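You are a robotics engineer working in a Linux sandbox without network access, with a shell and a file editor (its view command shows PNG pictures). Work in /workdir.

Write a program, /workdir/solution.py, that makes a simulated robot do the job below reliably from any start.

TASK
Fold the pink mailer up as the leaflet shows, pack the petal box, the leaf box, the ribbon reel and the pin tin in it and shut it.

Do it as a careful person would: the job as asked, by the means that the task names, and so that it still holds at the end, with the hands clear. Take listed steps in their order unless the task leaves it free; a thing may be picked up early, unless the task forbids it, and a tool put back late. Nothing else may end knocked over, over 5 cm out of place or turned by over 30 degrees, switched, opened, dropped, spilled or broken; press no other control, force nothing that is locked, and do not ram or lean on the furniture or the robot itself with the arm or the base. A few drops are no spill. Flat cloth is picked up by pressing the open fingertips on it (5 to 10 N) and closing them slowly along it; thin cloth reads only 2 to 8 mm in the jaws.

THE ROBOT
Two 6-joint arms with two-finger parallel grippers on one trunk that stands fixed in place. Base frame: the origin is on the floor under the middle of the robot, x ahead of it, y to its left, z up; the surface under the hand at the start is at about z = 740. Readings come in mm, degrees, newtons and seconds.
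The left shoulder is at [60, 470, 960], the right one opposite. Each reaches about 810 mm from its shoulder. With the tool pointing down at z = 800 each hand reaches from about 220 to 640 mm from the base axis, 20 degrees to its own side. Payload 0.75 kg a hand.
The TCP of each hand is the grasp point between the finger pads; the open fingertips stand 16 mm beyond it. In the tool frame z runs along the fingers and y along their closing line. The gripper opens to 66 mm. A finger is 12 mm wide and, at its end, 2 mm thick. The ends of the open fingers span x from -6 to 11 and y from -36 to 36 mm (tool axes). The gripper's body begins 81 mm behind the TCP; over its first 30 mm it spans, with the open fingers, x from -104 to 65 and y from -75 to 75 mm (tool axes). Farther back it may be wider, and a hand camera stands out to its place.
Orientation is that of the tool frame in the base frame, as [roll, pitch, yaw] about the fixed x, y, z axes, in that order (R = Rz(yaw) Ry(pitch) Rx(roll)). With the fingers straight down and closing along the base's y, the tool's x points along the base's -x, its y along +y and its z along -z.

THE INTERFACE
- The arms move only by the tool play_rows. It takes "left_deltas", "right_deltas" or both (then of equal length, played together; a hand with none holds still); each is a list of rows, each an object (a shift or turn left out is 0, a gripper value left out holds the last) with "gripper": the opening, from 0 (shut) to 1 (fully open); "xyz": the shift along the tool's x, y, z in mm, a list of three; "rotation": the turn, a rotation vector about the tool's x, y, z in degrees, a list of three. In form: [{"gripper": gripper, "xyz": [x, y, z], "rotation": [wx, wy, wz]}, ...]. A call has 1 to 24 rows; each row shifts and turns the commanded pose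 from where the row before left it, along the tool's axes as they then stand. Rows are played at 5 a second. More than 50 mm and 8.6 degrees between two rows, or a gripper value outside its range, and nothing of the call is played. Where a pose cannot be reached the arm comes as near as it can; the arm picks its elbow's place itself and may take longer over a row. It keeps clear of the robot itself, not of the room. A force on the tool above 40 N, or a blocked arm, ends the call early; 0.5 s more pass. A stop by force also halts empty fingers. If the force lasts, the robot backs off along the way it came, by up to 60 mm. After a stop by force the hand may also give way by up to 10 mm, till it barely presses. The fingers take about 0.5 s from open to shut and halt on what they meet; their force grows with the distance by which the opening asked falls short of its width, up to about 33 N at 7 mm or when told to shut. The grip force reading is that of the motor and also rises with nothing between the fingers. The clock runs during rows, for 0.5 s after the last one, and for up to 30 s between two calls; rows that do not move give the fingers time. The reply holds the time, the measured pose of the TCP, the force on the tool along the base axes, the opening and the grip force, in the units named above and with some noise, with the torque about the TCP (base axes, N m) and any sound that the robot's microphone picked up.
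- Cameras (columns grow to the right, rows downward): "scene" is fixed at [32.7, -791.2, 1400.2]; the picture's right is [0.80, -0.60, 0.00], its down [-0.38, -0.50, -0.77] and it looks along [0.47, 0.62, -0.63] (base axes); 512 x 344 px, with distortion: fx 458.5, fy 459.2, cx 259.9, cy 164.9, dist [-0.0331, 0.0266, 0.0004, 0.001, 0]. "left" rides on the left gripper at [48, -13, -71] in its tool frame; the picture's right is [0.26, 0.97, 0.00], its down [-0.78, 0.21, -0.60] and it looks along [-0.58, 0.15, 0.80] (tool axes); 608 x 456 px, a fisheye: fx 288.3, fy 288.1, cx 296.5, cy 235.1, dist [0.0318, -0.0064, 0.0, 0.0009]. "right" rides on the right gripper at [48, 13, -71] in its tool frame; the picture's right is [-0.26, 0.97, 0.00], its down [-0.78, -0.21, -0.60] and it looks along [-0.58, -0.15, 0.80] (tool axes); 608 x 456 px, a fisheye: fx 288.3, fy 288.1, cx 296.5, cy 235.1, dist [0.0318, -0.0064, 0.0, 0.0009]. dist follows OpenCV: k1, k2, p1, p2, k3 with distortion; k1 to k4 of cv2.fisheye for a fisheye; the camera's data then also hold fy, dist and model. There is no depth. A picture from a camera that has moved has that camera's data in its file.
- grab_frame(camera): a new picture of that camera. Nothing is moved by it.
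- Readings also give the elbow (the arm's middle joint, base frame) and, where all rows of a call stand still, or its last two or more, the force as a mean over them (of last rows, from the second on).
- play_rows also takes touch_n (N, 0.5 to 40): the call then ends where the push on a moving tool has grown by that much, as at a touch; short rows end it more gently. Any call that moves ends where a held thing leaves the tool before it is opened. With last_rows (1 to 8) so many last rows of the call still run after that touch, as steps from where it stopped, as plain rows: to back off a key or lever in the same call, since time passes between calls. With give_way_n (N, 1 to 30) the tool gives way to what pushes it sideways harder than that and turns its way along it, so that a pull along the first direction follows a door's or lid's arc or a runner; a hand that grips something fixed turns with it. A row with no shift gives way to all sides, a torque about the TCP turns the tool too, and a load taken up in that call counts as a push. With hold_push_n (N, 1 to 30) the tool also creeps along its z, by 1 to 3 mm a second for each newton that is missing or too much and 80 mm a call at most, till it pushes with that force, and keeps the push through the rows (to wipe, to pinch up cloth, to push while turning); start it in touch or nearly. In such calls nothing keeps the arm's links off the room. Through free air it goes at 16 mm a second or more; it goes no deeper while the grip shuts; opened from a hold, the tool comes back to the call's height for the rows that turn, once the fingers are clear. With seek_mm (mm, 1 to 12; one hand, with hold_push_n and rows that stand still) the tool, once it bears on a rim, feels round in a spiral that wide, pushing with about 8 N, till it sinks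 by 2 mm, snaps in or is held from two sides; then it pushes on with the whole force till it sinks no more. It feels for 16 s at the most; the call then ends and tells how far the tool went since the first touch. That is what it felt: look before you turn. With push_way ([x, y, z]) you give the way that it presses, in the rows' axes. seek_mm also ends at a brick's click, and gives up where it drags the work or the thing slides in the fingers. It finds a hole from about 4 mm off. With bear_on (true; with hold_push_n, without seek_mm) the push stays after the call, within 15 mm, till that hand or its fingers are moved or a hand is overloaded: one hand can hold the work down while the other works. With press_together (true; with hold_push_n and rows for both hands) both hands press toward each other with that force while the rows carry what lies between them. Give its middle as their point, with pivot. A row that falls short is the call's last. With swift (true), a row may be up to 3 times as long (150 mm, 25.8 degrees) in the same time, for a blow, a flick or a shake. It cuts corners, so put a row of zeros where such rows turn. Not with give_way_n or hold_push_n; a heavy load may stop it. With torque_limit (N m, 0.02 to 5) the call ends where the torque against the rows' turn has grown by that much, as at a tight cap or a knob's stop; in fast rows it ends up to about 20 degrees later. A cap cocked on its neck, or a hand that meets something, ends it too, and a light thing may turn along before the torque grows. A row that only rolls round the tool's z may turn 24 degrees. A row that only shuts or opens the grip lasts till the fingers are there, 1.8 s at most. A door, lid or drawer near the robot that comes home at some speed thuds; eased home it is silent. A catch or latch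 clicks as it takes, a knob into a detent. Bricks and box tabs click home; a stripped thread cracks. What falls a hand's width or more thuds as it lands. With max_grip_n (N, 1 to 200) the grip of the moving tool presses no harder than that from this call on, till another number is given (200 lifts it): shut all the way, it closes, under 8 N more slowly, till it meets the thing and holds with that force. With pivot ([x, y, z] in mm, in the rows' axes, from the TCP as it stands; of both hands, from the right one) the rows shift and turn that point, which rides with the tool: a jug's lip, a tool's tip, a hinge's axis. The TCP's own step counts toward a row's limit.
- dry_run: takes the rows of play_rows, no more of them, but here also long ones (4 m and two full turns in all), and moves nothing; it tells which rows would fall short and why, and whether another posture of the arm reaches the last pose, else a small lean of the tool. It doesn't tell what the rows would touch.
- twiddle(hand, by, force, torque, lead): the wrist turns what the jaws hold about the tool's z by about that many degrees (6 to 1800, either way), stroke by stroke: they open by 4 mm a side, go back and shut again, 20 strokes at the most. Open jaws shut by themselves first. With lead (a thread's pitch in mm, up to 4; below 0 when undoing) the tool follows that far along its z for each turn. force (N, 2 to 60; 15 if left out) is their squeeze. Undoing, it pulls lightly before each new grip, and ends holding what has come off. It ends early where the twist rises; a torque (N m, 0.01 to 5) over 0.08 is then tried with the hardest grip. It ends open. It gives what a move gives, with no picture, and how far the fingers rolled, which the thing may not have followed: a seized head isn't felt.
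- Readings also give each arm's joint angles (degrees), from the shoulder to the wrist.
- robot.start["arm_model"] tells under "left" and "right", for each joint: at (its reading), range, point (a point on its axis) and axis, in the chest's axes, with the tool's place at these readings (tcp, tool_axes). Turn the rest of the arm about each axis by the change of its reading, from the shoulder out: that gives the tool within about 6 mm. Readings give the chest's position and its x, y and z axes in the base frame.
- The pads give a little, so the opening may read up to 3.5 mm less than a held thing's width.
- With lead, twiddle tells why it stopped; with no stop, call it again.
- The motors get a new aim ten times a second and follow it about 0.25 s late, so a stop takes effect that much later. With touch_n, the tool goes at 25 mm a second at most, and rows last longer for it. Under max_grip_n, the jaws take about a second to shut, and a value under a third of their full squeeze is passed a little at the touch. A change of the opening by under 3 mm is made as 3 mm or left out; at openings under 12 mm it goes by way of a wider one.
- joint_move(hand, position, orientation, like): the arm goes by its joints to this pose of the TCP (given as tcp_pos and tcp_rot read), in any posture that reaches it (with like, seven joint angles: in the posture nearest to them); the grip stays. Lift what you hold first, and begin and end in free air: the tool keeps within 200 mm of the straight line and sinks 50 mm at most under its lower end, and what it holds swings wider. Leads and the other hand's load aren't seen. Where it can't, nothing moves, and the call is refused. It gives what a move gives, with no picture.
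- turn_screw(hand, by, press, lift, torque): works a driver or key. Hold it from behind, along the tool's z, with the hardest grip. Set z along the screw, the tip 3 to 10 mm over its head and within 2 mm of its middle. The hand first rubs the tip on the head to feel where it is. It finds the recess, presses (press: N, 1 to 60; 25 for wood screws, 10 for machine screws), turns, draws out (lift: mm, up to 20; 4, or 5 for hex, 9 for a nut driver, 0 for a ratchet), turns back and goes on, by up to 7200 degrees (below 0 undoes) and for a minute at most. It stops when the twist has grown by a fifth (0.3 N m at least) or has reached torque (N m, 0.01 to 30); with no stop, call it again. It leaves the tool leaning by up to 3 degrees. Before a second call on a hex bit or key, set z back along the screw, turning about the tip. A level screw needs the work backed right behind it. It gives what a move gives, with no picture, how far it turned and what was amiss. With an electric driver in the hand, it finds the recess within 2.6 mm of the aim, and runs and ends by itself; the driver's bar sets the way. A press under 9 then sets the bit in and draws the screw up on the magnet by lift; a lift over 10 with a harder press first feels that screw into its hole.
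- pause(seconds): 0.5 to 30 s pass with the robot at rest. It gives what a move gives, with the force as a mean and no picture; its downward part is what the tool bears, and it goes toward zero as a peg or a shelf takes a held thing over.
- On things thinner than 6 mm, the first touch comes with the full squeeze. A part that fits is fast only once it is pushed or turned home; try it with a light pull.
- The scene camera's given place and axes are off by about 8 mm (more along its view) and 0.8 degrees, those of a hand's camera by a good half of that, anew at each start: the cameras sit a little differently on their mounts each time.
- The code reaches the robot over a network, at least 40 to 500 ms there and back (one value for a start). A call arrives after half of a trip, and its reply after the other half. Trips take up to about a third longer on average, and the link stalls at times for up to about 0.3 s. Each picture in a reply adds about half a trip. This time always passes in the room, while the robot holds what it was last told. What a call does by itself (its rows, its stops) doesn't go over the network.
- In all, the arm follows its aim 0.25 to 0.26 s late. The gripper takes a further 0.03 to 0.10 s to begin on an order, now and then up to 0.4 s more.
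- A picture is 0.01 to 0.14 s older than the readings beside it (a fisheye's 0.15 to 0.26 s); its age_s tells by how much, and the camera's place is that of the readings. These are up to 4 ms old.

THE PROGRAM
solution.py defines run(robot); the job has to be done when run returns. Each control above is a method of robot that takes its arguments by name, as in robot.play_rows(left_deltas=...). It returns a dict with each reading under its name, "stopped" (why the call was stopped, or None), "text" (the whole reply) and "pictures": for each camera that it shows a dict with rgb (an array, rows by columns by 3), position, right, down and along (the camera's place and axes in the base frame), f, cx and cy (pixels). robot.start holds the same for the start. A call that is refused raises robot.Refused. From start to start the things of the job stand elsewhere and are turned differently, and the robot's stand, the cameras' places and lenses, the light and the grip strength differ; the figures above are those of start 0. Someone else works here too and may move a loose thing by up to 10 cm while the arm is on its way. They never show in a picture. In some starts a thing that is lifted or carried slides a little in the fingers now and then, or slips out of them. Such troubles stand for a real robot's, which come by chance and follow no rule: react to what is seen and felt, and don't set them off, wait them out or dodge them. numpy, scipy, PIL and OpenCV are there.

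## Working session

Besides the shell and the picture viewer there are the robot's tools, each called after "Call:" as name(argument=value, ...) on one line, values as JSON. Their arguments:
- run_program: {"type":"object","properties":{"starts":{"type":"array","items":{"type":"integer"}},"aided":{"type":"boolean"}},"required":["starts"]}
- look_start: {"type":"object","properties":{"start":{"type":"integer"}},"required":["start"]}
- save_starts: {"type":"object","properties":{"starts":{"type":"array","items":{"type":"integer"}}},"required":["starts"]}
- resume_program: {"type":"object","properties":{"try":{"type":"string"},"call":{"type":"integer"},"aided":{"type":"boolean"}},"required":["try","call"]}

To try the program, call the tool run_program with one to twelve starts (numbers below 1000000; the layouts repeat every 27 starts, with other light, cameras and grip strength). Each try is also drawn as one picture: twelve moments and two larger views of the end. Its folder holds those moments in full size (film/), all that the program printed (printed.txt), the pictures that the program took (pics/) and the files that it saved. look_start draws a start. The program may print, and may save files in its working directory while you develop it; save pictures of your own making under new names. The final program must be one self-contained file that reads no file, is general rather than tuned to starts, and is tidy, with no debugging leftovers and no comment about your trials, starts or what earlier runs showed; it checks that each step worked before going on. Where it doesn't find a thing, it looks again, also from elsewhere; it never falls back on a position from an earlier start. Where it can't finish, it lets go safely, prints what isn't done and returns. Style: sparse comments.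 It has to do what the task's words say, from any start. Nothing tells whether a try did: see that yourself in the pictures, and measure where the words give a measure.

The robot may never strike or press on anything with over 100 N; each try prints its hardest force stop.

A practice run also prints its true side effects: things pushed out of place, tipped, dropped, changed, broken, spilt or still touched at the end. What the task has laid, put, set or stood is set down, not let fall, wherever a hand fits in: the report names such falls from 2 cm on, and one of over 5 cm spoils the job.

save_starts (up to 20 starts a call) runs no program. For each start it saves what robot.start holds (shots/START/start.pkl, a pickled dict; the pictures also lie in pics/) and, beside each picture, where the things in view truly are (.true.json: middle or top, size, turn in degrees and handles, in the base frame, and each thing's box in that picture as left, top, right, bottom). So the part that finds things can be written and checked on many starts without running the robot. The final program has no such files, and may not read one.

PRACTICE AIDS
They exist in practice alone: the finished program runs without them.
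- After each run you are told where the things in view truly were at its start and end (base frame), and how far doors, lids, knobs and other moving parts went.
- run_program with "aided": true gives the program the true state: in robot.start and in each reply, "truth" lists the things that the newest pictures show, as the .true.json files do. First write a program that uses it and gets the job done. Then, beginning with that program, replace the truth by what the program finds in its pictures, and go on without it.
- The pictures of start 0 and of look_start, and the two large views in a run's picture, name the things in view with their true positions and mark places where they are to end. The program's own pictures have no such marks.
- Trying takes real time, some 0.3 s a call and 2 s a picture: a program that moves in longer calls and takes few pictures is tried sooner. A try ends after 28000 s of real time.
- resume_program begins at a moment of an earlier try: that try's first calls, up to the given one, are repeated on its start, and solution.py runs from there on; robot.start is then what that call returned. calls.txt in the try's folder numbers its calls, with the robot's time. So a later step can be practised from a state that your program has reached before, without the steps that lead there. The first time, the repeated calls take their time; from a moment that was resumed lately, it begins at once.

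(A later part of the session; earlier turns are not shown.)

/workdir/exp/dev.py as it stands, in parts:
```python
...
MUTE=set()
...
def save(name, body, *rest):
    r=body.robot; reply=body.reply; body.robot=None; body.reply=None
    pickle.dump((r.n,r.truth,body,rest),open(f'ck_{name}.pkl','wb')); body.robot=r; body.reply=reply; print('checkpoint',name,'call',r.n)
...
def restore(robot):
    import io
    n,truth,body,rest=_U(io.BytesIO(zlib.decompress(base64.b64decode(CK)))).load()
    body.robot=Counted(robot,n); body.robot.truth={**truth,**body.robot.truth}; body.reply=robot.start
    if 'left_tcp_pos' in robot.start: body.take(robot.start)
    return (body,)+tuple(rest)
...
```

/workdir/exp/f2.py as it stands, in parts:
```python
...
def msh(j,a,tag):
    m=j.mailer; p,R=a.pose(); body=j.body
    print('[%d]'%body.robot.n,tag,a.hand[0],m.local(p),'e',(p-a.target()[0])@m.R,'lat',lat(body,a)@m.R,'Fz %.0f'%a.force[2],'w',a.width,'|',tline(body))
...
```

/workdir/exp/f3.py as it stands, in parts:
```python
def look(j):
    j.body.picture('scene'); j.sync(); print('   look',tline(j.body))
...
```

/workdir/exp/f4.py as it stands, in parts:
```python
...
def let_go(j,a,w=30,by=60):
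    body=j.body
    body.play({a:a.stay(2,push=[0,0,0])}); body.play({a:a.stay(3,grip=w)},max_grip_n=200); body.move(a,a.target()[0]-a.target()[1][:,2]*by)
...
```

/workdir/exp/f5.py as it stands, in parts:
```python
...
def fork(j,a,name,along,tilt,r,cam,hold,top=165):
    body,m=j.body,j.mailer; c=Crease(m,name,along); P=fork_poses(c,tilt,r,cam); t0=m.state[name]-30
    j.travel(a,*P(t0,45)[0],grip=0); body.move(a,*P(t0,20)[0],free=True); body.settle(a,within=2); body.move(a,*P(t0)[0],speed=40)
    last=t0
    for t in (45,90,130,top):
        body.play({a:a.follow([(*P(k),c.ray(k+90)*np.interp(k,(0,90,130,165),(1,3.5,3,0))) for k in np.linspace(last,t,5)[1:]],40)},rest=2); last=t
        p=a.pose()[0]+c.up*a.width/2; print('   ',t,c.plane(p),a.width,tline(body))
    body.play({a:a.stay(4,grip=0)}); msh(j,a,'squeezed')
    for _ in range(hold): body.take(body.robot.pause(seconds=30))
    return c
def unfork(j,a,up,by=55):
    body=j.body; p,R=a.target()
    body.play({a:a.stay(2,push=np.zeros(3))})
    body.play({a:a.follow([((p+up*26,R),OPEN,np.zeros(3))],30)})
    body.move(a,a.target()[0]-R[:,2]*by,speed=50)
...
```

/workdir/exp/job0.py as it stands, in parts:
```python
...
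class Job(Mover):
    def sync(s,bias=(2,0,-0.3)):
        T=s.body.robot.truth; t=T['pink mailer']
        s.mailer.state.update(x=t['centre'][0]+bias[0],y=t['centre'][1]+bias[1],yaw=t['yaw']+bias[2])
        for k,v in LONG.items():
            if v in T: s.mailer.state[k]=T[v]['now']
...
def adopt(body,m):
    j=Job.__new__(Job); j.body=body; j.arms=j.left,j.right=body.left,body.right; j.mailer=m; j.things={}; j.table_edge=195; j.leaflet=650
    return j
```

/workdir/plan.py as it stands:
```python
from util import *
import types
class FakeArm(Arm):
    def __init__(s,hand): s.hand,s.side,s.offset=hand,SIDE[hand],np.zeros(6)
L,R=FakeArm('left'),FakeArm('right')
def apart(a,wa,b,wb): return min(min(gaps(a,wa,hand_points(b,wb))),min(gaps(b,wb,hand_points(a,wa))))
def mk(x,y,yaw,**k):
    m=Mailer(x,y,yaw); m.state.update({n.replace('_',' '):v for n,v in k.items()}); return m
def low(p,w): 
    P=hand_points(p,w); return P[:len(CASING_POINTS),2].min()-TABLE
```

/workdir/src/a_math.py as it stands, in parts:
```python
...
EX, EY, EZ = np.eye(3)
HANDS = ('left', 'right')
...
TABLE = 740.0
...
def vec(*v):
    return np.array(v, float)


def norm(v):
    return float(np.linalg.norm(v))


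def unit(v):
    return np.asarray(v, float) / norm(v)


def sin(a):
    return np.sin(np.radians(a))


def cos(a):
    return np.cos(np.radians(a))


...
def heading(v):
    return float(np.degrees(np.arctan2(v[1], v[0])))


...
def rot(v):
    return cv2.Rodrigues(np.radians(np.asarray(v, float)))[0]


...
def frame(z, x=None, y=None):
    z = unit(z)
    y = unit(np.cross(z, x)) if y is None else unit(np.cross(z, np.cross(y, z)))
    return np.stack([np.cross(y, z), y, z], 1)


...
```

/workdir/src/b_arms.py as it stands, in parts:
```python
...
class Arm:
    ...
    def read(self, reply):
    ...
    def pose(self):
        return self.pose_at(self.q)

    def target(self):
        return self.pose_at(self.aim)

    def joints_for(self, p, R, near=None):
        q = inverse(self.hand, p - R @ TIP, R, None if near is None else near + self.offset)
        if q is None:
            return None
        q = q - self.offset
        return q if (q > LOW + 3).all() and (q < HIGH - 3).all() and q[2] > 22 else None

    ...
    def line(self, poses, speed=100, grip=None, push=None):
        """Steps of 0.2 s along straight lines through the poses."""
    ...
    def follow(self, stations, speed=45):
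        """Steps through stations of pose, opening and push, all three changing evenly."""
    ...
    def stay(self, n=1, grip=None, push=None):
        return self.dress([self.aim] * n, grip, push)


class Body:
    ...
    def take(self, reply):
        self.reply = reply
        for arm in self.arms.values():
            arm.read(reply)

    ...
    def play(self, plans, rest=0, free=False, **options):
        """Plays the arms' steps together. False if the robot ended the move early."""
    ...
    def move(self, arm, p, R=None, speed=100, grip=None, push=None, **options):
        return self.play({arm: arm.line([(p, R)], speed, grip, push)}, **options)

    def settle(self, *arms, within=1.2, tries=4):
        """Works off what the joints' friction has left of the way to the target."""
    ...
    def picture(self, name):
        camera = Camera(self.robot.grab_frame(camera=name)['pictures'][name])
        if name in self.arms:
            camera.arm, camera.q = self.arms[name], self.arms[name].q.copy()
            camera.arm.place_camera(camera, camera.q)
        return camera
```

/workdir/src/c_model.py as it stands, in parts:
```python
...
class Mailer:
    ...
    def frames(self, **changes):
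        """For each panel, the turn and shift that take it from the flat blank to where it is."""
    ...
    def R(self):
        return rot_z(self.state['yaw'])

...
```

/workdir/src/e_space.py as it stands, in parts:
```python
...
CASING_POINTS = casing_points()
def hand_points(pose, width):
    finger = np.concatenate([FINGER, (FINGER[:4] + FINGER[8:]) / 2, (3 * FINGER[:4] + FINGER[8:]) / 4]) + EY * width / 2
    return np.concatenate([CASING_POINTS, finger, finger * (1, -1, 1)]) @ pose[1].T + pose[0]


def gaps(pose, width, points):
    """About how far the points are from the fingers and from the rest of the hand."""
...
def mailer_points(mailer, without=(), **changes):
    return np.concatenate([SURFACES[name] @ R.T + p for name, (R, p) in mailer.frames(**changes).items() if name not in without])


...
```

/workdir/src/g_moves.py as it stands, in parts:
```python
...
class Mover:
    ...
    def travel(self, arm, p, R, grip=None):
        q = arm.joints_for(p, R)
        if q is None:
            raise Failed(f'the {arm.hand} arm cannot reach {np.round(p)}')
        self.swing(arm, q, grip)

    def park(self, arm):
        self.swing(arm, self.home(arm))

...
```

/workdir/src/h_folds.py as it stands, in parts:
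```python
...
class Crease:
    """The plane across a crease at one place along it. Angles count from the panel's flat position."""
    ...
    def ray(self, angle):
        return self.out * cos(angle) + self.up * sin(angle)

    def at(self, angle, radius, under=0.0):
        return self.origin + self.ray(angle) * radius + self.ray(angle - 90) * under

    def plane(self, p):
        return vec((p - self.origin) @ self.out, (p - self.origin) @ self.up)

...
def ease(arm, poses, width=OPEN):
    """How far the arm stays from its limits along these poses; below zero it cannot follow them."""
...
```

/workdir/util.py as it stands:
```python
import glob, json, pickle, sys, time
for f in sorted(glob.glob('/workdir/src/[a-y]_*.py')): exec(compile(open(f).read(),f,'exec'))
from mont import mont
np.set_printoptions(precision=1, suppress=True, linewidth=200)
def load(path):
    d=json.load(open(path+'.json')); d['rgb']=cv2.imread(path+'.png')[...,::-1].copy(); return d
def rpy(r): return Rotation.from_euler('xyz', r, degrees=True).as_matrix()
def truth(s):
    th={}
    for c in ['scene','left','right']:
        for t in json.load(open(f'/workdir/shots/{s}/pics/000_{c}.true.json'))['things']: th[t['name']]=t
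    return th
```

```bash
cd /workdir && cat >> exp/f5.py <<'EOF'
def shut_lid(j,a,steps=(20,35,50,60,66,72,80,91)):
    body,m=j.body,j.mailer; c=Crease(m,'lid',0); l0=m.state['lid']; side=-a.side*m.R[:,0]
    def P(t,up=0):
        psi=np.interp(t,(8,64,72,85),(-15,22,22,0)); w=np.interp(t,(70,85),(24,34))
        s=np.interp(t,(8,40,64),(92,92,96))
        z=-(c.ray(psi)*cos(22)+side*sin(22)); y=c.ray(psi+90)
        return (c.at(t,s,1.8)+y*w/2+EZ*up,frame(z,x=np.cross(z,y)*np.sign(np.cross(z,y)@-side))),w
    (p,R),w=P(l0); j.travel(a,p+EZ*55,R,40); body.move(a,p+EZ*22,free=True); body.settle(a,within=1.5); body.move(a,p+EZ*2,speed=30,grip=w); last=l0; msh(j,a,'on')
    for t in steps:
        body.play({a:a.follow([(*P(k),-EZ*2.5) for k in np.linspace(last,t,4)[1:]],30)},rest=1); msh(j,a,t); last=t
    body.play({a:a.stay(4,push=-14*EZ)}); msh(j,a,'press'); body.take(body.robot.pause(seconds=20))
    body.play({a:a.stay(3,push=np.zeros(3))})
    for z in (8,20,40): body.move(a,a.target()[0]+EZ*z,speed=30,rest=3); msh(j,a,'up')
EOF
cat > exp/e29.py <<'EOF'
def run(robot):
    body,m=restore(robot); L,R=body.left,body.right; j=adopt(body,m); j.sync(); MUTE.update(('Rfe','Rbe','Ro','Rt','Ri','Lfe','Lbe','Lo','Lt','Li'))
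    shut_lid(j,R); j.park(R); look(j); save('q5',body,m)
EOF
python3 build.py exp/lib.py exp/job0.py exp/f1.py exp/f2.py exp/f3.py exp/f4.py exp/f5.py exp/e29.py runs/043_start17/ck_q4.pkl
```

```text
(no output)
```

Call:
resume_program(try="043_start17", call=399, aided=true)

```text
start 17: the program crashed; ended at 954 s after 6 calls; force stops 0; side effects: kit box lid is still touched; kit box flap is still touched; picture: runs/044_start17/film.png
truly, at the start (base frame, mm): pink mailer middle [313.0, 48.0, 741.0], turned -88.0 degrees; petal box middle [377.0, 341.0, 749.0], turned -130.0 degrees; pink mailer inside top [317.0, 48.0, 743.0], turned -88.0 degrees; leaf box middle [284.0, -254.0, 748.0], turned -111.0 degrees; ribbon reel middle [543.0, 245.0, 749.0], turned -92.0 degrees; pin tin middle [466.0, -199.0, 748.0], turned -123.0 degrees; pink mailer left inner wall middle [307.0, 222.0, 741.0], turned to 0.0 degrees (shut 90.0, open 0.0); pink mailer left wall top middle [308.0, 193.0, 741.0], turned to 0.0 degrees (shut 90.0, open 0.0); pink mailer left outer wall middle [309.0, 163.0, 741.0], turned to -0.0 degrees (shut 90.0, open 0.0); pink mailer left back ear middle [389.0, 160.0, 741.0], turned to 0.0 degrees (shut 90.0, open 0.0); pink mailer right wall top middle [318.0, -96.0, 741.0], turned to 0.0 degrees (shut 90.0, open 0.0); pink mailer right inner wall middle [319.0, -126.0, 741.0], turned to 0.0 degrees (shut 90.0, open 0.0); pink mailer right front ear middle [237.0, -63.0, 741.0], turned to -0.0 degrees (shut 90.0, open 0.0); pink mailer right outer wall middle [317.0, -67.0, 741.0], turned to -0.0 degrees (shut 90.0, open 0.0); pink mailer left front ear middle [230.0, 154.0, 741.0], turned to -0.0 degrees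 (shut 90.0, open 0.0); pink mailer left lid wing middle [471.0, 150.0, 741.0], turned to 0.0 degrees (shut 90.0, open 0.0)
truly, at the end (base frame, mm): pink mailer middle [364.0, 16.0, 741.0], turned -98.0 degrees; petal box middle [377.0, 341.0, 749.0], turned -130.0 degrees; pink mailer inside top [368.0, 15.0, 743.0], turned -98.0 degrees; leaf box middle [330.0, -400.0, 748.0], turned -111.0 degrees; ribbon reel middle [543.0, 245.0, 749.0], turned -92.0 degrees; pink mailer tuck flap middle [328.0, 21.0, 837.0], turned to 113.1 degrees (shut 90.0, open 0.0); pink mailer lid middle [375.0, 14.0, 827.0], turned to 50.7 degrees (shut 90.0, open 0.0); pink mailer right lid wing middle [353.0, -56.0, 813.0], turned to 103.4 degrees (shut 90.0, open 0.0); pink mailer front wall middle [310.0, 23.0, 768.0], turned to 90.1 degrees (shut 90.0, open 0.0); pink mailer left lid wing middle [373.0, 88.0, 813.0], turned to 103.3 degrees (shut 90.0, open 0.0); pink mailer right wall top middle [352.0, -69.0, 795.0], turned to 87.1 degrees (shut 90.0, open 0.0); pink mailer left wall top middle [376.0, 100.0, 795.0], turned to 79.8 degrees (shut 90.0, open 0.0); pink mailer right inner wall middle [353.0, -65.0, 769.0], turned to 92.1 degrees (shut 90.0, open 0.0); pink mailer right front ear middle [322.0, -64.0, 767.0], turned to 89.5 degrees (shut 90.0, open 0.0); pink mailer back wall middle [417.0, 8.0, 768.0], turned to 91.3 degrees (shut 90.0, open 0.0); pink mailer right outer wall middle [352.0, -72.0, 768.0], turned to 89.5 degrees (shut 90.0, open 0.0)
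truly, parts that move: pink mailer left inner wall turns from 90 (shut) to 0 (open) degrees: 0 at the start, 0 to 99.3 on the way, 99.3 at the end; pink mailer left wall top turns from 90 (shut) to 0 (open) degrees: 0 at the start, 0 to 79.8 on the way, 79.8 at the end; pink mailer left outer wall turns from 90 (shut) to 0 (open) degrees: -0 at the start, -0 to 89.6 on the way, 89.6 at the end; pink mailer left back ear turns from 90 (shut) to 0 (open) degrees: 0 at the start, 0 to 0 on the way, 0 at the end; pink mailer right wall top turns from 90 (shut) to 0 (open) degrees: 0 at the start, 0 to 87.1 on the way, 87.1 at the end; pink mailer right inner wall turns from 90 (shut) to 0 (open) degrees: 0 at the start, 0 to 92.1 on the way, 92.1 at the end; pink mailer right front ear turns from 90 (shut) to 0 (open) degrees: -0 at the start, -0 to 89.5 on the way, 89.5 at the end; pink mailer right outer wall turns from 90 (shut) to 0 (open) degrees: -0 at the start, -0 to 89.5 on the way, 89.5 at the end
[402] on r [  0.3  26.1 148.9] e [ 0.3 -2.7 -1.3] lat [ 4.7 -4.  -0.9] Fz 3 w 23.9 | M370,17,741 -98 t0 F=90.1 B=90.9 L=10.3 T=108.7 Lw=103.3 Rw=103.4
[403] 20 r [  1.2  10.4 137.9] e [ 1.2  0.  -4.1] lat [-7.1  4.8  2.3] Fz 0 w 24.2 | M370,16,741 -98 t0 F=90.1 B=90.9 L=21.7 T=116.9 Lw=103.3 Rw=103.4
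[404] 35 r [  2.5 -11.  123.9] e [ 2.5  0.  -5. ] lat [-5.7  3.6  2.6] Fz -1 w 24.1 | M369,15,741 -98 t0 F=90.1 B=90.9 L=37.0 T=115.6 Lw=103.3 Rw=103.4
[405] 50 r [  2.2 -31.1 107.4] e [ 2.2 -1.4 -4.2] lat [-4.3  1.7  2.2] Fz -2 w 24.1 | M364,16,741 -98 t0 F=90.1 B=91.3 L=50.7 T=113.1 Lw=103.3 Rw=103.4
Traceback (most recent call last):
  File "solution.py", line 1354, in run
    shut_lid(j,R); j.park(R); look(j); save('q5',body,m)
    ~~~~~~~~^^^^^
  File "solution.py", line 1347, in shut_lid
    body.play({a:a.follow([(*P(k),-EZ*2.5) for k in np.linspace(last,t,4)[1:]],30)},rest=1); msh(j,a,t); last=t
                 ~~~~~~~~^^^^^^^^^^^^^^^^^^^^^^^^^^^^^^^^^^^^^^^^^^^^^^^^^^^^^^^^^
  File "solution.py", line 327, in follow
    raise Failed(f'the {self.hand} arm cannot reach {np.round(b[0])}')
<run_path>.Failed: the right arm cannot reach [332.  23. 838.]
```

```bash
cd /workdir && sed -i 's/np.sign(np.cross(z,y)@-side)/np.sign(np.cross(z,y)@side)/' exp/f5.py && python3 build.py exp/lib.py exp/job0.py exp/f1.py exp/f2.py exp/f3.py exp/f4.py exp/f5.py exp/e29.py runs/043_start17/ck_q4.pkl
```

```text
(no output)
```

Call:
resume_program(try="043_start17", call=399, aided=true)

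```text
start 17: the program ran to its end; ended at 1002 s after 23 calls; force stops 0; side effects: none; picture: runs/045_start17/film.png
truly, at the start (base frame, mm): pink mailer middle [313.0, 48.0, 741.0], turned -88.0 degrees; petal box middle [377.0, 341.0, 749.0], turned -130.0 degrees; pink mailer inside top [317.0, 48.0, 743.0], turned -88.0 degrees; leaf box middle [284.0, -254.0, 748.0], turned -111.0 degrees; ribbon reel middle [543.0, 245.0, 749.0], turned -92.0 degrees; pin tin middle [466.0, -199.0, 748.0], turned -123.0 degrees; pink mailer left inner wall middle [307.0, 222.0, 741.0], turned to 0.0 degrees (shut 90.0, open 0.0); pink mailer left wall top middle [308.0, 193.0, 741.0], turned to 0.0 degrees (shut 90.0, open 0.0); pink mailer left outer wall middle [309.0, 163.0, 741.0], turned to -0.0 degrees (shut 90.0, open 0.0); pink mailer left back ear middle [389.0, 160.0, 741.0], turned to 0.0 degrees (shut 90.0, open 0.0); pink mailer right wall top middle [318.0, -96.0, 741.0], turned to 0.0 degrees (shut 90.0, open 0.0); pink mailer right inner wall middle [319.0, -126.0, 741.0], turned to 0.0 degrees (shut 90.0, open 0.0); pink mailer right front ear middle [237.0, -63.0, 741.0], turned to -0.0 degrees (shut 90.0, open 0.0); pink mailer right outer wall middle [317.0, -67.0, 741.0], turned to -0.0 degrees (shut 90.0, open 0.0); pink mailer left front ear middle [230.0, 154.0, 741.0], turned to -0.0 degrees (shut 90.0, open 0.0); pink mailer left lid wing middle [471.0, 150.0, 741.0], turned to 0.0 degrees (shut 90.0, open 0.0)
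truly, at the end (base frame, mm): pink mailer middle [347.0, 18.0, 741.0], turned -98.0 degrees; petal box middle [377.0, 341.0, 749.0], turned -130.0 degrees; pink mailer inside top [351.0, 17.0, 743.0], turned -98.0 degrees; leaf box middle [330.0, -400.0, 748.0], turned -111.0 degrees; ribbon reel middle [543.0, 245.0, 749.0], turned -92.0 degrees; pin tin middle [480.0, -401.0, 748.0], turned -123.0 degrees; pink mailer left wall top middle [359.0, 102.0, 795.0], turned to 79.8 degrees (shut 90.0, open 0.0); pink mailer left lid wing middle [356.0, 90.0, 811.0], turned to 103.3 degrees (shut 90.0, open 0.0); pink mailer left outer wall middle [360.0, 105.0, 768.0], turned to 89.6 degrees (shut 90.0, open 0.0); pink mailer left inner wall middle [359.0, 98.0, 770.0], turned to 99.3 degrees (shut 90.0, open 0.0); pink mailer right wall top middle [335.0, -67.0, 795.0], turned to 87.1 degrees (shut 90.0, open 0.0); pink mailer right lid wing middle [336.0, -54.0, 811.0], turned to 103.3 degrees (shut 90.0, open 0.0); pink mailer right outer wall middle [335.0, -70.0, 768.0], turned to 89.5 degrees (shut 90.0, open 0.0); pink mailer right back ear middle [365.0, -71.0, 766.0], turned to 89.5 degrees (shut 90.0, open 0.0); pink mailer right inner wall middle [336.0, -63.0, 769.0], turned to 92.1 degrees (shut 90.0, open 0.0); pink mailer tuck flap middle [306.0, 23.0, 834.0], turned to 103.3 degrees (shut 90.0, open 0.0)
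truly, parts that move: pink mailer left inner wall turns from 90 (shut) to 0 (open) degrees: 0 at the start, 0 to 99.3 on the way, 99.3 at the end; pink mailer left wall top turns from 90 (shut) to 0 (open) degrees: 0 at the start, 0 to 79.8 on the way, 79.8 at the end; pink mailer left outer wall turns from 90 (shut) to 0 (open) degrees: -0 at the start, -0 to 89.6 on the way, 89.6 at the end; pink mailer left back ear turns from 90 (shut) to 0 (open) degrees: 0 at the start, 0 to 0 on the way, 0 at the end; pink mailer right wall top turns from 90 (shut) to 0 (open) degrees: 0 at the start, 0 to 87.1 on the way, 87.1 at the end; pink mailer right inner wall turns from 90 (shut) to 0 (open) degrees: 0 at the start, 0 to 92.1 on the way, 92.1 at the end; pink mailer right front ear turns from 90 (shut) to 0 (open) degrees: -0 at the start, -0 to -0 on the way, -0 at the end; pink mailer right outer wall turns from 90 (shut) to 0 (open) degrees: -0 at the start, -0 to 89.5 on the way, 89.5 at the end
[405] on r [ -1.   28.7 151.9] e [-1.  -0.1  1.7] lat [-0.9  0.5  0.3] Fz 2 w 23.9 | M370,17,741 -98 t0 B=91.0 L=8.4 T=103.7 Lw=103.3 Rw=103.4
[406] 20 r [  1.5  10.9 138.2] e [ 1.5  0.6 -3.8] lat [-6.1  5.6  1.9] Fz 1 w 24.2 | M371,14,741 -98 t0 F=90.1 B=90.9 L=21.4 T=116.6 Lw=103.3 Rw=103.4
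[407] 35 r [  1.  -11.7 126.5] e [ 1.  -0.7 -2.4] lat [-5.1  2.7  2.2] Fz -0 w 24.1 | M366,15,741 -98 t0 F=90.1 B=91.0 L=35.0 T=114.9 Lw=103.3 Rw=103.4
[408] 50 r [  1.  -31.4 110.5] e [ 1.  -1.7 -1.2] lat [-5.9  1.4  2.9] Fz 0 w 24.1 | M361,16,741 -98 t0 F=90.1 B=91.2 L=48.2 T=113.3 Lw=103.3 Rw=103.4
[409] 60 r [  1.3 -41.   96.5] e [ 1.3 -0.8 -1.3] lat [-1.   1.8  1.1] Fz 4 w 24.1 | M361,16,741 -98 t0 F=90.1 B=91.4 L=58.3 T=111.2 Lw=103.3 Rw=103.4
[410] 66 r [  1.6 -45.9  87.7] e [ 1.6 -0.7 -1. ] lat [-1.6  1.7  1.5] Fz 3 w 24.1 | M360,16,741 -98 t0 F=90.1 B=91.4 L=64.7 T=109.1 Lw=103.3 Rw=103.4
[411] 72 r [  1.7 -50.1  76.9] e [ 1.7 -0.8 -2.1] lat [-2.1  1.9  1.8] Fz 4 w 23.9 | M360,16,741 -98 t0 F=90.1 L=72.4 T=104.3 Lw=103.3 Rw=103.3
[412] 80 r [  1.9 -55.1  68.1] e [ 1.9  1.  -0.4] lat [ 3.1 -0.  -1.3] Fz 3 w 30.2 | M357,16,741 -98 t0 F=90.1 L=79.8 T=103.4 Lw=103.3 Rw=103.3
[413] 91 r [  2.3 -57.2  53.6] e [2.3 2.2 1.3] lat [ 3.8 -1.4 -1.6] Fz 9 w 33.0 | M356,15,741 -98 t0 F=89.4 B=91.5 L=91.5 T=103.3 Lw=103.3 Rw=103.3
[414] press r [  2.2 -57.1  53.4] e [2.2 2.3 1.1] lat [-2.7 -0.5  1. ] Fz 18 w 32.9 | M356,15,741 -98 t0 F=89.4 B=91.5 L=91.5 T=103.3 Lw=103.3 Rw=103.3
[417] up r [ -1.1 -57.5  60.7] e [-1.1  2.   0.3] lat [-1.3  0.6  0.6] Fz -2 w 33.0 | M357,18,741 -98 t0 F=89.4 B=91.4 L=86.7 T=103.3 Lw=103.3 Rw=103.3
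[418] up r [ -0.4 -58.1  81.3] e [-0.4  1.3  1. ] lat [-0.1  0.6  0.1] Fz -3 w 33.2 | M353,18,741 -98 t0 F=89.4 B=91.4 L=72.1 T=103.3 Lw=103.3 Rw=103.3
[419] up r [  0.5 -57.1 118.6] e [ 0.5  2.3 -1.8] lat [ 0.8 -0.1 -0.3] Fz -4 w 33.2 | M347,18,741 -98 t0 F=89.4 B=91.3 L=53.4 T=103.3 Lw=103.3 Rw=103.3
   look M347,18,741 -98 t0 T=103.3 Lw=103.3 Rw=103.3
checkpoint q5 call 422
```

```bash
cd /workdir && cat >> exp/f5.py <<'EOF'
def between(A,B,side,lean):
    y=unit(A-B); n=np.cross(side,y); n*=np.sign(n[2]); z=-(n*cos(lean)+side*sin(lean)); x=np.cross(y,z)
    return ((A+B)/2,frame(z,x=x*np.sign(x@side))),norm(A-B)
def swing_lid(j,a,goals):
    body,m=j.body,j.mailer; c=Crease(m,'lid',0); p0,R0=a.target(); l0=m.state['lid']
    G=lambda t:(c.origin+rot(c.axis*(t-l0))@(p0-c.origin),rot(c.axis*(t-l0))@R0)
    body.play({a:a.line([G(t) for t in goals],30)},rest=2); msh(j,a,'swung'); return c
EOF
cat > exp/e30.py <<'EOF'
def run(robot):
    body,m=restore(robot); L,R=body.left,body.right; j=adopt(body,m); j.sync(); MUTE.update(('Rfe','Rbe','Ro','Rt','Ri','Lfe','Lbe','Lo','Lt','Li','F'))
    Rl=m.frames()['lid'][0]
    fork(j,R,'right wing',107.3+62,-18,32,Rl[:,1],0); body.play({R:R.stay(3,push=-6*EZ)}); j.sync()
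    let_go(j,L,40,90); body.picture('scene'); j.sync(); Rl=m.frames()['lid'][0]
    c=fork(j,L,'left wing',107.3+62,18,32,Rl[:,1],0); unfork(j,L,c.up); msh(j,L,'off'); j.park(L); j.sync()
    c=swing_lid(j,R,(16,25)); look(j); save('r1',body,m); MUTE.update(('Lw','Rw'))
    a=L; side=-m.R[:,0]; k=Crease(m,'flap',0); d=34
    Rt=between(k.at(107,d,1.4),k.at(180,d,-1.4),side,25)[0][1]; y=Rt[:,1]*np.sign(Rt[:,1]@k.up)
    def P(t):
        A=k.at(t,d,1.4); w=np.interp(t,(60,107),(40,norm(k.at(107,d,1.4)-k.at(180,d,-1.4))))
        return (A-y*w/2,Rt),w
    (p,_),w=P(-25); j.travel(a,p-Rt[:,2]*45,Rt,w); body.move(a,p-Rt[:,2]*20,free=True); body.settle(a)
    body.play({a:a.follow([(*P(t),k.ray(t+90)*np.interp(t,(0,90),(1,5))) for t in (-25,0,20,40,60,80,95,107)],40)},rest=2); msh(j,a,'folded')
    body.play({a:a.stay(3,grip=a.grip-3)}); msh(j,a,'squeezed'); print(body.reply['left_grasp_force'])
    body.play({a:a.stay(4,push=np.zeros(3))}); msh(j,a,'no push'); print(body.reply['left_grasp_force'])
    unfork(j,R,c.ray(115)); msh(j,a,'R off'); print(body.reply['left_grasp_force']); j.park(R); look(j); save('r2',body,m)
    for i in range(3):
        body.play({a:a.stay(5,grip=a.grip+3.1)}); msh(j,a,'opened'); print(body.reply['left_grasp_force'])
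EOF
sed -i "s/print('   ',t,c.plane(p),a.width,tline(body))/0/" exp/f5.py
python3 build.py exp/lib.py exp/job0.py exp/f1.py exp/f2.py exp/f3.py exp/f4.py exp/f5.py exp/e30.py runs/042_start17/ck_q1.pkl
```

```text
(no output)
```

Call:
resume_program(try="042_start17", call=350, aided=true)

```text
start 17: the program ran to its end; ended at 867 s after 44 calls; force stops 0; side effects: kit box flap is still touched; picture: runs/046_start17/film.png
truly, at the start (base frame, mm): pink mailer middle [313.0, 48.0, 741.0], turned -88.0 degrees; petal box middle [377.0, 341.0, 749.0], turned -130.0 degrees; pink mailer inside top [317.0, 48.0, 743.0], turned -88.0 degrees; leaf box middle [284.0, -254.0, 748.0], turned -111.0 degrees; ribbon reel middle [543.0, 245.0, 749.0], turned -92.0 degrees; pin tin middle [466.0, -199.0, 748.0], turned -123.0 degrees; pink mailer left inner wall middle [307.0, 222.0, 741.0], turned to 0.0 degrees (shut 90.0, open 0.0); pink mailer left wall top middle [308.0, 193.0, 741.0], turned to 0.0 degrees (shut 90.0, open 0.0); pink mailer left outer wall middle [309.0, 163.0, 741.0], turned to -0.0 degrees (shut 90.0, open 0.0); pink mailer left back ear middle [389.0, 160.0, 741.0], turned to 0.0 degrees (shut 90.0, open 0.0); pink mailer right wall top middle [318.0, -96.0, 741.0], turned to 0.0 degrees (shut 90.0, open 0.0); pink mailer right inner wall middle [319.0, -126.0, 741.0], turned to 0.0 degrees (shut 90.0, open 0.0); pink mailer right front ear middle [237.0, -63.0, 741.0], turned to -0.0 degrees (shut 90.0, open 0.0); pink mailer right outer wall middle [317.0, -67.0, 741.0], turned to -0.0 degrees (shut 90.0, open 0.0); pink mailer left front ear middle [230.0, 154.0, 741.0], turned to -0.0 degrees (shut 90.0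, open 0.0); pink mailer left lid wing middle [471.0, 150.0, 741.0], turned to 0.0 degrees (shut 90.0, open 0.0)
truly, at the end (base frame, mm): pink mailer middle [390.0, 9.0, 741.0], turned -91.0 degrees; petal box middle [377.0, 341.0, 749.0], turned -130.0 degrees; pink mailer inside top [394.0, 9.0, 743.0], turned -91.0 degrees; leaf box middle [330.0, -400.0, 748.0], turned -111.0 degrees; ribbon reel middle [543.0, 245.0, 749.0], turned -92.0 degrees; pin tin middle [480.0, -401.0, 748.0], turned -123.0 degrees; pink mailer tuck flap middle [366.0, 9.0, 870.0], turned to 88.4 degrees (shut 90.0, open 0.0); pink mailer lid middle [415.0, 8.0, 839.0], turned to 32.7 degrees (shut 90.0, open 0.0); pink mailer left lid wing middle [400.0, 81.0, 829.0], turned to 102.0 degrees (shut 90.0, open 0.0); pink mailer right lid wing middle [397.0, -64.0, 829.0], turned to 103.4 degrees (shut 90.0, open 0.0); pink mailer left wall top middle [392.0, 94.0, 795.0], turned to 79.8 degrees (shut 90.0, open 0.0); pink mailer front wall middle [336.0, 9.0, 768.0], turned to 90.1 degrees (shut 90.0, open 0.0); pink mailer right wall top middle [389.0, -77.0, 795.0], turned to 87.1 degrees (shut 90.0, open 0.0); pink mailer back wall middle [444.0, 8.0, 768.0], turned to 90.9 degrees (shut 90.0, open 0.0); pink mailer left inner wall middle [392.0, 90.0, 770.0], turned to 99.3 degrees (shut 90.0, open 0.0); pink mailer right inner wall middle [389.0, -73.0, 769.0], turned to 92.1 degrees (shut 90.0, open 0.0)
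truly, parts that move: pink mailer left inner wall turns from 90 (shut) to 0 (open) degrees: 0 at the start, 0 to 99.4 on the way, 99.3 at the end; pink mailer left wall top turns from 90 (shut) to 0 (open) degrees: 0 at the start, 0 to 79.8 on the way, 79.8 at the end; pink mailer left outer wall turns from 90 (shut) to 0 (open) degrees: -0 at the start, -0 to 89.6 on the way, 89.6 at the end; pink mailer left back ear turns from 90 (shut) to 0 (open) degrees: 0 at the start, 0 to 89.8 on the way, 89.8 at the end; pink mailer right wall top turns from 90 (shut) to 0 (open) degrees: 0 at the start, 0 to 87.2 on the way, 87.1 at the end; pink mailer right inner wall turns from 90 (shut) to 0 (open) degrees: 0 at the start, 0 to 92.1 on the way, 92.1 at the end; pink mailer right front ear turns from 90 (shut) to 0 (open) degrees: -0 at the start, -0 to -0 on the way, -0 at the end; pink mailer right outer wall turns from 90 (shut) to 0 (open) degrees: -0 at the start, -0 to 89.5 on the way, 89.5 at the end
[358] squeezed r [ 48.7  41.1 112.2] e [ 1.7 -0.3 -2.9] lat [-0.7 -5.7  1.7] Fz 4 w 5.9 | M379,9,742 -91 t0 L=7.1 T=6.3 Rw=172.0
[372] squeezed l [-47.4  41.5 113.4] e [-0.4  0.6 -1.6] lat [ 0.4 -2.7  1.4] Fz 3 w 6.9 | M379,11,742 -91 t0 L=7.7 T=6.3 Lw=172.0 Rw=172.0
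[375] off l [-99.6  11.3 125. ] e [-0.3 -1.4 -3. ] lat [-1.2  5.5 -4. ] Fz -5 w 65.7 | M379,11,741 -91 t0 L=7.8 T=6.3 Lw=102.1 Rw=172.0
[378] swung r [ 50.1  24.3 106. ] e [ 1.8 -1.3 -3.4] lat [-1.4  2.8  3.9] Fz 4 w 5.7 | M378,10,741 -91 t0 B=91.4 L=24.8 T=6.3 Lw=102.1 Rw=172.0
   look M378,10,741 -91 t0 B=91.4 L=24.8 T=6.3 Lw=102.1 Rw=172.0
checkpoint r1 call 379
[384] folded l [ -4.6   8.6 120.7] e [-4.6  6.6 -2. ] lat [-0.8 -8.9  1.1] Fz 5 w 44.0 | M380,11,742 -94 t0 B=90.9 L=28.9 T=117.1
[385] squeezed l [ -4.4   8.7 121. ] e [-4.4  6.7 -1.7] lat [ 1.3 -7.6  1.8] Fz 7 w 40.7 | M381,11,742 -94 t0 B=90.8 L=29.2 T=117.1
3.2
[386] no push l [ -1.8   5.  124.8] e [-1.8  3.   2.1] lat [-4.3 -4.8 -0.9] Fz 2 w 39.2 | M380,11,741 -94 t0 B=90.8 L=28.2 T=109.9
1.9
[389] R off l [  0.    5.9 126.6] e [0.  3.9 3.9] lat [-1.5 -2.3 -0.2] Fz 3 w 39.2 | M384,10,741 -91 t0 B=90.9 L=29.2 T=104.2
1.9
   look M385,10,741 -91 t0 B=90.9 L=29.9 T=102.9
checkpoint r2 call 391
[392] opened l [  1.1  -2.3 125.9] e [1.  2.8 3.3] lat [-1.4 -3.4  0.1] Fz 3 w 44.1 | M388,10,741 -91 t0 B=90.9 L=32.6 T=93.1
0.5
[393] opened l [  1.2  -2.3 125.8] e [1.1 2.7 3.2] lat [-1.7 -4.4  0.1] Fz 3 w 44.1 | M388,10,741 -91 t0 B=90.9 L=32.7 T=93.0
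0.6
[394] opened l [  2.6  -1.8 125.8] e [2.5 3.2 3.1] lat [2.7 1.2 0.9] Fz 2 w 49.1 | M390,9,741 -91 t0 B=90.9 L=32.7 T=88.4
0.6
```

```bash
cd /workdir && cat > exp/e31.py <<'EOF'
def run(robot):
    body,m=restore(robot); L,R=body.left,body.right; j=adopt(body,m); j.sync(); MUTE.update(('Rfe','Rbe','Ro','Rt','Ri','Lfe','Lbe','Lo','Lt','Li','Lw','Rw'))
    a=L; side=-m.R[:,0]; c=Crease(m,'lid',0); l0=m.state['lid']; p0,R0=a.pose()
    def G(t): return c.origin+rot(c.axis*(t-l0))@(p0-c.origin),rot(c.axis*(t-l0))@R0
    def sh(tag): msh(j,a,tag); print('      g',body.reply['left_grasp_force'])
    body.play({a:a.follow([(G(l0),33,-EZ)],30)},rest=2); sh('squeeze')
    for t in (40,50,58,63,68):
        body.play({a:a.follow([(G(t),33,-EZ*1.5)],25)},rest=1); sh(t)
    p,Rt=a.target(); y=Rt[:,1]*np.sign(Rt[:,1]@m.R[:,1]); B=p+y*33/2; s=norm(c.plane(B)); print('rear',s,heading(c.plane(B)))
    for t,psi,w in ((72,22,42),(78,12,50),(85,5,50),(92,0,50)):
        B=c.at(t,s,1.8); pose,w=between(B+c.ray(psi+90)*w,B,side,25)
        body.play({a:a.follow([(pose,w,-EZ*2.5)],25)},rest=1); sh(t)
    body.play({a:a.stay(4,push=-12*EZ)}); msh(j,a,'press'); body.take(body.robot.pause(seconds=20))
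    body.play({a:a.stay(3,push=np.zeros(3))})
    for z in (8,40): body.move(a,a.target()[0]+EZ*z,speed=30,rest=3); msh(j,a,'up')
    body.take(body.robot.pause(seconds=30)); msh(j,a,'later'); j.park(a); MUTE.clear(); look(j)
EOF
python3 build.py exp/lib.py exp/job0.py exp/f1.py exp/f2.py exp/f3.py exp/f4.py exp/f5.py exp/e31.py runs/046_start17/ck_r2.pkl
```

```text
(no output)
```

Call:
resume_program(try="046_start17", call=391, aided=true)

```text
start 17: the program ran to its end; ended at 941 s after 18 calls; force stops 0; side effects: none; picture: runs/047_start17/film.png
truly, at the start (base frame, mm): pink mailer middle [313.0, 48.0, 741.0], turned -88.0 degrees; petal box middle [377.0, 341.0, 749.0], turned -130.0 degrees; pink mailer inside top [317.0, 48.0, 743.0], turned -88.0 degrees; leaf box middle [284.0, -254.0, 748.0], turned -111.0 degrees; ribbon reel middle [543.0, 245.0, 749.0], turned -92.0 degrees; pin tin middle [466.0, -199.0, 748.0], turned -123.0 degrees; pink mailer left inner wall middle [307.0, 222.0, 741.0], turned to 0.0 degrees (shut 90.0, open 0.0); pink mailer left wall top middle [308.0, 193.0, 741.0], turned to 0.0 degrees (shut 90.0, open 0.0); pink mailer left outer wall middle [309.0, 163.0, 741.0], turned to -0.0 degrees (shut 90.0, open 0.0); pink mailer left back ear middle [389.0, 160.0, 741.0], turned to 0.0 degrees (shut 90.0, open 0.0); pink mailer right wall top middle [318.0, -96.0, 741.0], turned to 0.0 degrees (shut 90.0, open 0.0); pink mailer right inner wall middle [319.0, -126.0, 741.0], turned to 0.0 degrees (shut 90.0, open 0.0); pink mailer right front ear middle [237.0, -63.0, 741.0], turned to -0.0 degrees (shut 90.0, open 0.0); pink mailer right outer wall middle [317.0, -67.0, 741.0], turned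 to -0.0 degrees (shut 90.0, open 0.0); pink mailer left front ear middle [230.0, 154.0, 741.0], turned to -0.0 degrees (shut 90.0, open 0.0); pink mailer left lid wing middle [471.0, 150.0, 741.0], turned to 0.0 degrees (shut 90.0, open 0.0)
truly, at the end (base frame, mm): pink mailer middle [381.0, 15.0, 741.0], turned -90.0 degrees; petal box middle [377.0, 341.0, 749.0], turned -130.0 degrees; pink mailer inside top [385.0, 15.0, 743.0], turned -90.0 degrees; leaf box middle [330.0, -400.0, 748.0], turned -111.0 degrees; ribbon reel middle [543.0, 245.0, 749.0], turned -92.0 degrees; pin tin middle [480.0, -401.0, 748.0], turned -123.0 degrees; pink mailer left wall top middle [382.0, 100.0, 795.0], turned to 79.8 degrees (shut 90.0, open 0.0); pink mailer left lid wing middle [382.0, 88.0, 815.0], turned to 101.9 degrees (shut 90.0, open 0.0); pink mailer left outer wall middle [382.0, 104.0, 768.0], turned to 89.6 degrees (shut 90.0, open 0.0); pink mailer left inner wall middle [382.0, 97.0, 770.0], turned to 99.3 degrees (shut 90.0, open 0.0); pink mailer right wall top middle [381.0, -70.0, 795.0], turned to 87.1 degrees (shut 90.0, open 0.0); pink mailer right lid wing middle [381.0, -57.0, 815.0], turned to 103.3 degrees (shut 90.0, open 0.0); pink mailer right front ear middle [351.0, -70.0, 766.0], turned to 89.5 degrees (shut 90.0, open 0.0); pink mailer right outer wall middle [381.0, -73.0, 768.0], turned to 89.5 degrees (shut 90.0, open 0.0); pink mailer right inner wall middle [381.0, -66.0, 769.0], turned to 92.1 degrees (shut 90.0, open 0.0); pink mailer tuck flap middle [331.0, 15.0, 858.0], turned to 51.0 degrees (shut 90.0, open 0.0)
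truly, parts that move: pink mailer left inner wall turns from 90 (shut) to 0 (open) degrees: 0 at the start, 0 to 99.4 on the way, 99.3 at the end; pink mailer left wall top turns from 90 (shut) to 0 (open) degrees: 0 at the start, 0 to 79.8 on the way, 79.8 at the end; pink mailer left outer wall turns from 90 (shut) to 0 (open) degrees: -0 at the start, -0 to 89.6 on the way, 89.6 at the end; pink mailer left back ear turns from 90 (shut) to 0 (open) degrees: 0 at the start, 0 to 89.8 on the way, 89.8 at the end; pink mailer right wall top turns from 90 (shut) to 0 (open) degrees: 0 at the start, 0 to 87.2 on the way, 87.1 at the end; pink mailer right inner wall turns from 90 (shut) to 0 (open) degrees: 0 at the start, 0 to 92.1 on the way, 92.1 at the end; pink mailer right front ear turns from 90 (shut) to 0 (open) degrees: -0 at the start, -0 to 89.5 on the way, 89.5 at the end; pink mailer right outer wall turns from 90 (shut) to 0 (open) degrees: -0 at the start, -0 to 89.5 on the way, 89.5 at the end
[392] squeeze l [  0.7  -1.5 127.7] e [ 0.  -0.2  1.4] lat [-4.4 -6.1 -0.7] Fz 2 w 31.9 | M388,10,741 -91 t0 F=90.1 B=90.9 L=33.3 T=102.0
      g 2.3
[393] 40 l [  1.7 -14.7 114.2] e [ 1.1 -1.6 -1.2] lat [3.9 2.8 1.6] Fz 0 w 31.5 | M393,9,741 -90 t0 F=90.1 B=90.9 L=47.7 T=89.2
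      g 1.9
[394] 50 l [  2.  -25.2 101.8] e [ 1.3 -2.5 -1.2] lat [3.9 4.  2.3] Fz -1 w 34.2 | M394,9,741 -90 t0 F=90.1 B=90.9 L=57.3 T=79.5
      g 0.8
[395] 58 l [  1.2 -31.4  90.2] e [ 0.5 -2.6 -1.7] lat [3.8 3.2 2.7] Fz -1 w 33.5 | M396,9,741 -91 t0 F=90.1 L=64.9 T=73.8
      g 0.2
[396] 63 l [  0.2 -32.8  83.6] e [-0.5 -1.1 -0.9] lat [3.  1.8 2.1] Fz -0 w 33.5 | M398,9,741 -91 t0 F=90.1 L=68.6 T=73.2
      g 0.3
[397] 68 l [  0.7 -34.   76.1] e [ 0.1  0.  -0.8] lat [1.4 1.5 1.5] Fz 3 w 33.5 | M399,9,741 -91 t0 F=90.1 L=73.0 T=72.0
      g 0.0
rear 79.19534981978923 66.48537032991341
[398] 72 l [ -2.4 -42.   68.6] e [-2.4 -1.2 -2.4] lat [-2.5 -1.  -1.6] Fz 2 w 42.6 | M395,12,741 -90 t0 F=90.1 L=77.3 T=64.5
      g 0.5
[399] 78 l [ -3.8 -48.6  62.8] e [-3.8 -0.5 -2.8] lat [-1.6 -2.  -1.1] Fz 3 w 49.8 | M393,13,742 -90 t0 F=90.1 L=82.9 T=64.4
      g 0.3
[400] 85 l [ -1.2 -49.   61.4] e [-1.2  1.1  2.3] lat [-2.1 -1.7 -1. ] Fz 8 w 49.7 | M393,11,741 -90 t0 F=90.7 L=85.5 T=51.5
      g 0.1
[401] 92 l [  2.4 -46.8  62. ] e [ 2.4  3.7 10.5] lat [-1.5 -1.9 -0.7] Fz 14 w 49.4 | M395,7,741 -90 t0 F=91.4 L=86.4 T=45.1
      g 0.0
[402] press l [  2.3 -46.8  61.1] e [2.3 3.7 9.5] lat [7.1 1.4 3.1] Fz 21 w 49.3 | M395,7,741 -90 t0 F=91.4 L=86.7 T=38.7
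[405] up l [  1.3 -47.3  63. ] e [1.3 3.2 3.5] lat [0.5 0.1 0.2] Fz -1 w 49.8 | M394,9,741 -90 t0 F=91.1 L=86.1 T=46.6
[406] up l [ -1.1 -49.8  97.2] e [-1.1  0.7 -2.4] lat [0.9 1.4 0.4] Fz -3 w 49.8 | M383,11,741 -89 t0 F=90.7 L=62.2 T=48.8
[407] later l [  0.3 -46.6 103.3] e [0.3 3.9 3.8] lat [1.3 0.3 0.6] Fz -0 w 49.7 | M382,11,741 -89 t0 F=90.6 L=58.0 T=50.1
   look M381,15,741 -90 t0 T=51.0 Lbe=89.8 Lo=89.6 Lt=79.8 Li=99.3 Lw=101.9 Rfe=89.5 Ro=89.5 Rt=87.1 Rw=103.3
```

```bash
cd /workdir && cat >> exp/f5.py <<'EOF'
def insist(body,arms,within=1.0,most=9,tries=4):
    for _ in range(tries):
        plans={}
        for a in arms:
            e=a.target()[0]-a.pose()[0]
            if norm(e)>within:
                f=a.push+0.5*e; plans[a]=a.stay(2,push=f*min(1,most/norm(f)))
        if not plans: break
        body.play(plans)
def stop_pose(m,a,lean=(52,24),gap=0):
    s=-a.side; w=vec(s*sin(lean[0])*cos(lean[1]),sin(lean[1]),cos(lean[0])*cos(lean[1]))
    R=frame(-m.R@w,y=m.R[:,1]); R=R if R[2,0]<0 else R*[-1,-1,1]
    return m.at(0,59+gap,36),R
def corner(m,a,lam,theta,d=34,lean=25):
    side=-a.side*m.R[:,0]; Rl,pl=m.frames(lid=lam)['lid']; Rf,pf=m.frames(lid=lam,flap=theta)['flap']
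    return between(Rf@vec(0,212.7+d,-3)+pf,Rl@vec(0,212.7-d,-3)+pl,side,lean)
EOF
cat > t1.py <<'EOF'
from plan import *
exec(open('exp/f5.py').read())
for X in (335,380):
  m=mk(X,5,-90,front=90,back=91,lid=25,flap=75,left_wing=103,right_wing=103,**{s+'_'+k:90 for s in HANDS for k in ('outer','top','inner','front_ear','back_ear')})
  for lean in ((45,24),(52,24),(60,24),(60,28)):
    p=stop_pose(m,R,lean); P=hand_points(p,0)
    print(X,lean,R.joints_for(*p),'low',round(P[:len(CASING_POINTS),2].min()-TABLE),'far',round((P[:,0]-0.55*(P[:,2]-TABLE)).max()-X),round(ease(R,[p])),[np.round(gaps(p,0,mailer_points(m,lid=l))) for l in (8,25)],[round(apart(p,0,*corner(m,L,l,t))) for l,t in ((25,75),(25,111),(60,111))])
  for lean in (25,40):
    print([(round(ease(L,[corner(m,L,l,t,lean=lean)[0]],corner(m,L,l,t)[1])),round(corner(m,L,l,t)[1])) for l,t in ((25,75),(25,111),(60,111),(71,111))])
EOF
python3 t1.py
```

```text
335 (45, 24) [ 38.7  57.   64.2  56.2  65.8 -89.3] low 44 far 138 5 [array([ 3., -8.]), array([3., 7.])] [-12, 4, 50]
335 (52, 24) [ 37.3  57.3  67.7  64.2  65.5 -99.2] low 32 far 144 5 [array([ 3., -8.]), array([3., 8.])] [0, 9, 50]
335 (60, 24) [  36.    58.6   70.1   72.8   66.9 -109.9] low 18 far 152 3 [array([ 3., -0.]), array([ 3., 10.])] [11, 26, 50]
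335 (60, 28) [  35.6   61.7   64.2   70.3   71.9 -106.6] low 16 far 161 0 [array([4., 3.]), array([ 4., 16.])] [9, 27, 50]
[(22, 58), (29, 43), (4, 43), (-16, 43)]
[(27, 58), (28, 43), (-50, 43), (-15, 43)]
380 (45, 24) [ 35.9  65.7  46.2  52.7  73.4 -82.7] low 44 far 138 -4 [array([ 3., -8.]), array([3., 7.])] [-12, 4, 50]
380 (52, 24) [ 34.6  65.2  50.8  60.1  71.8 -91.9] low 32 far 144 -3 [array([ 3., -8.]), array([3., 8.])] [0, 9, 50]
380 (60, 24) [  33.3   66.    54.    68.5   72.  -101.9] low 18 far 152 -4 [array([ 3., -0.]), array([ 3., 10.])] [11, 26, 50]
380 (60, 28) None low 16 far 161 -50 [array([4., 3.]), array([ 4., 16.])] [9, 27, 50]
[(14, 58), (24, 43), (3, 43), (5, 43)]
[(21, 58), (28, 43), (-50, 43), (3, 43)]
```

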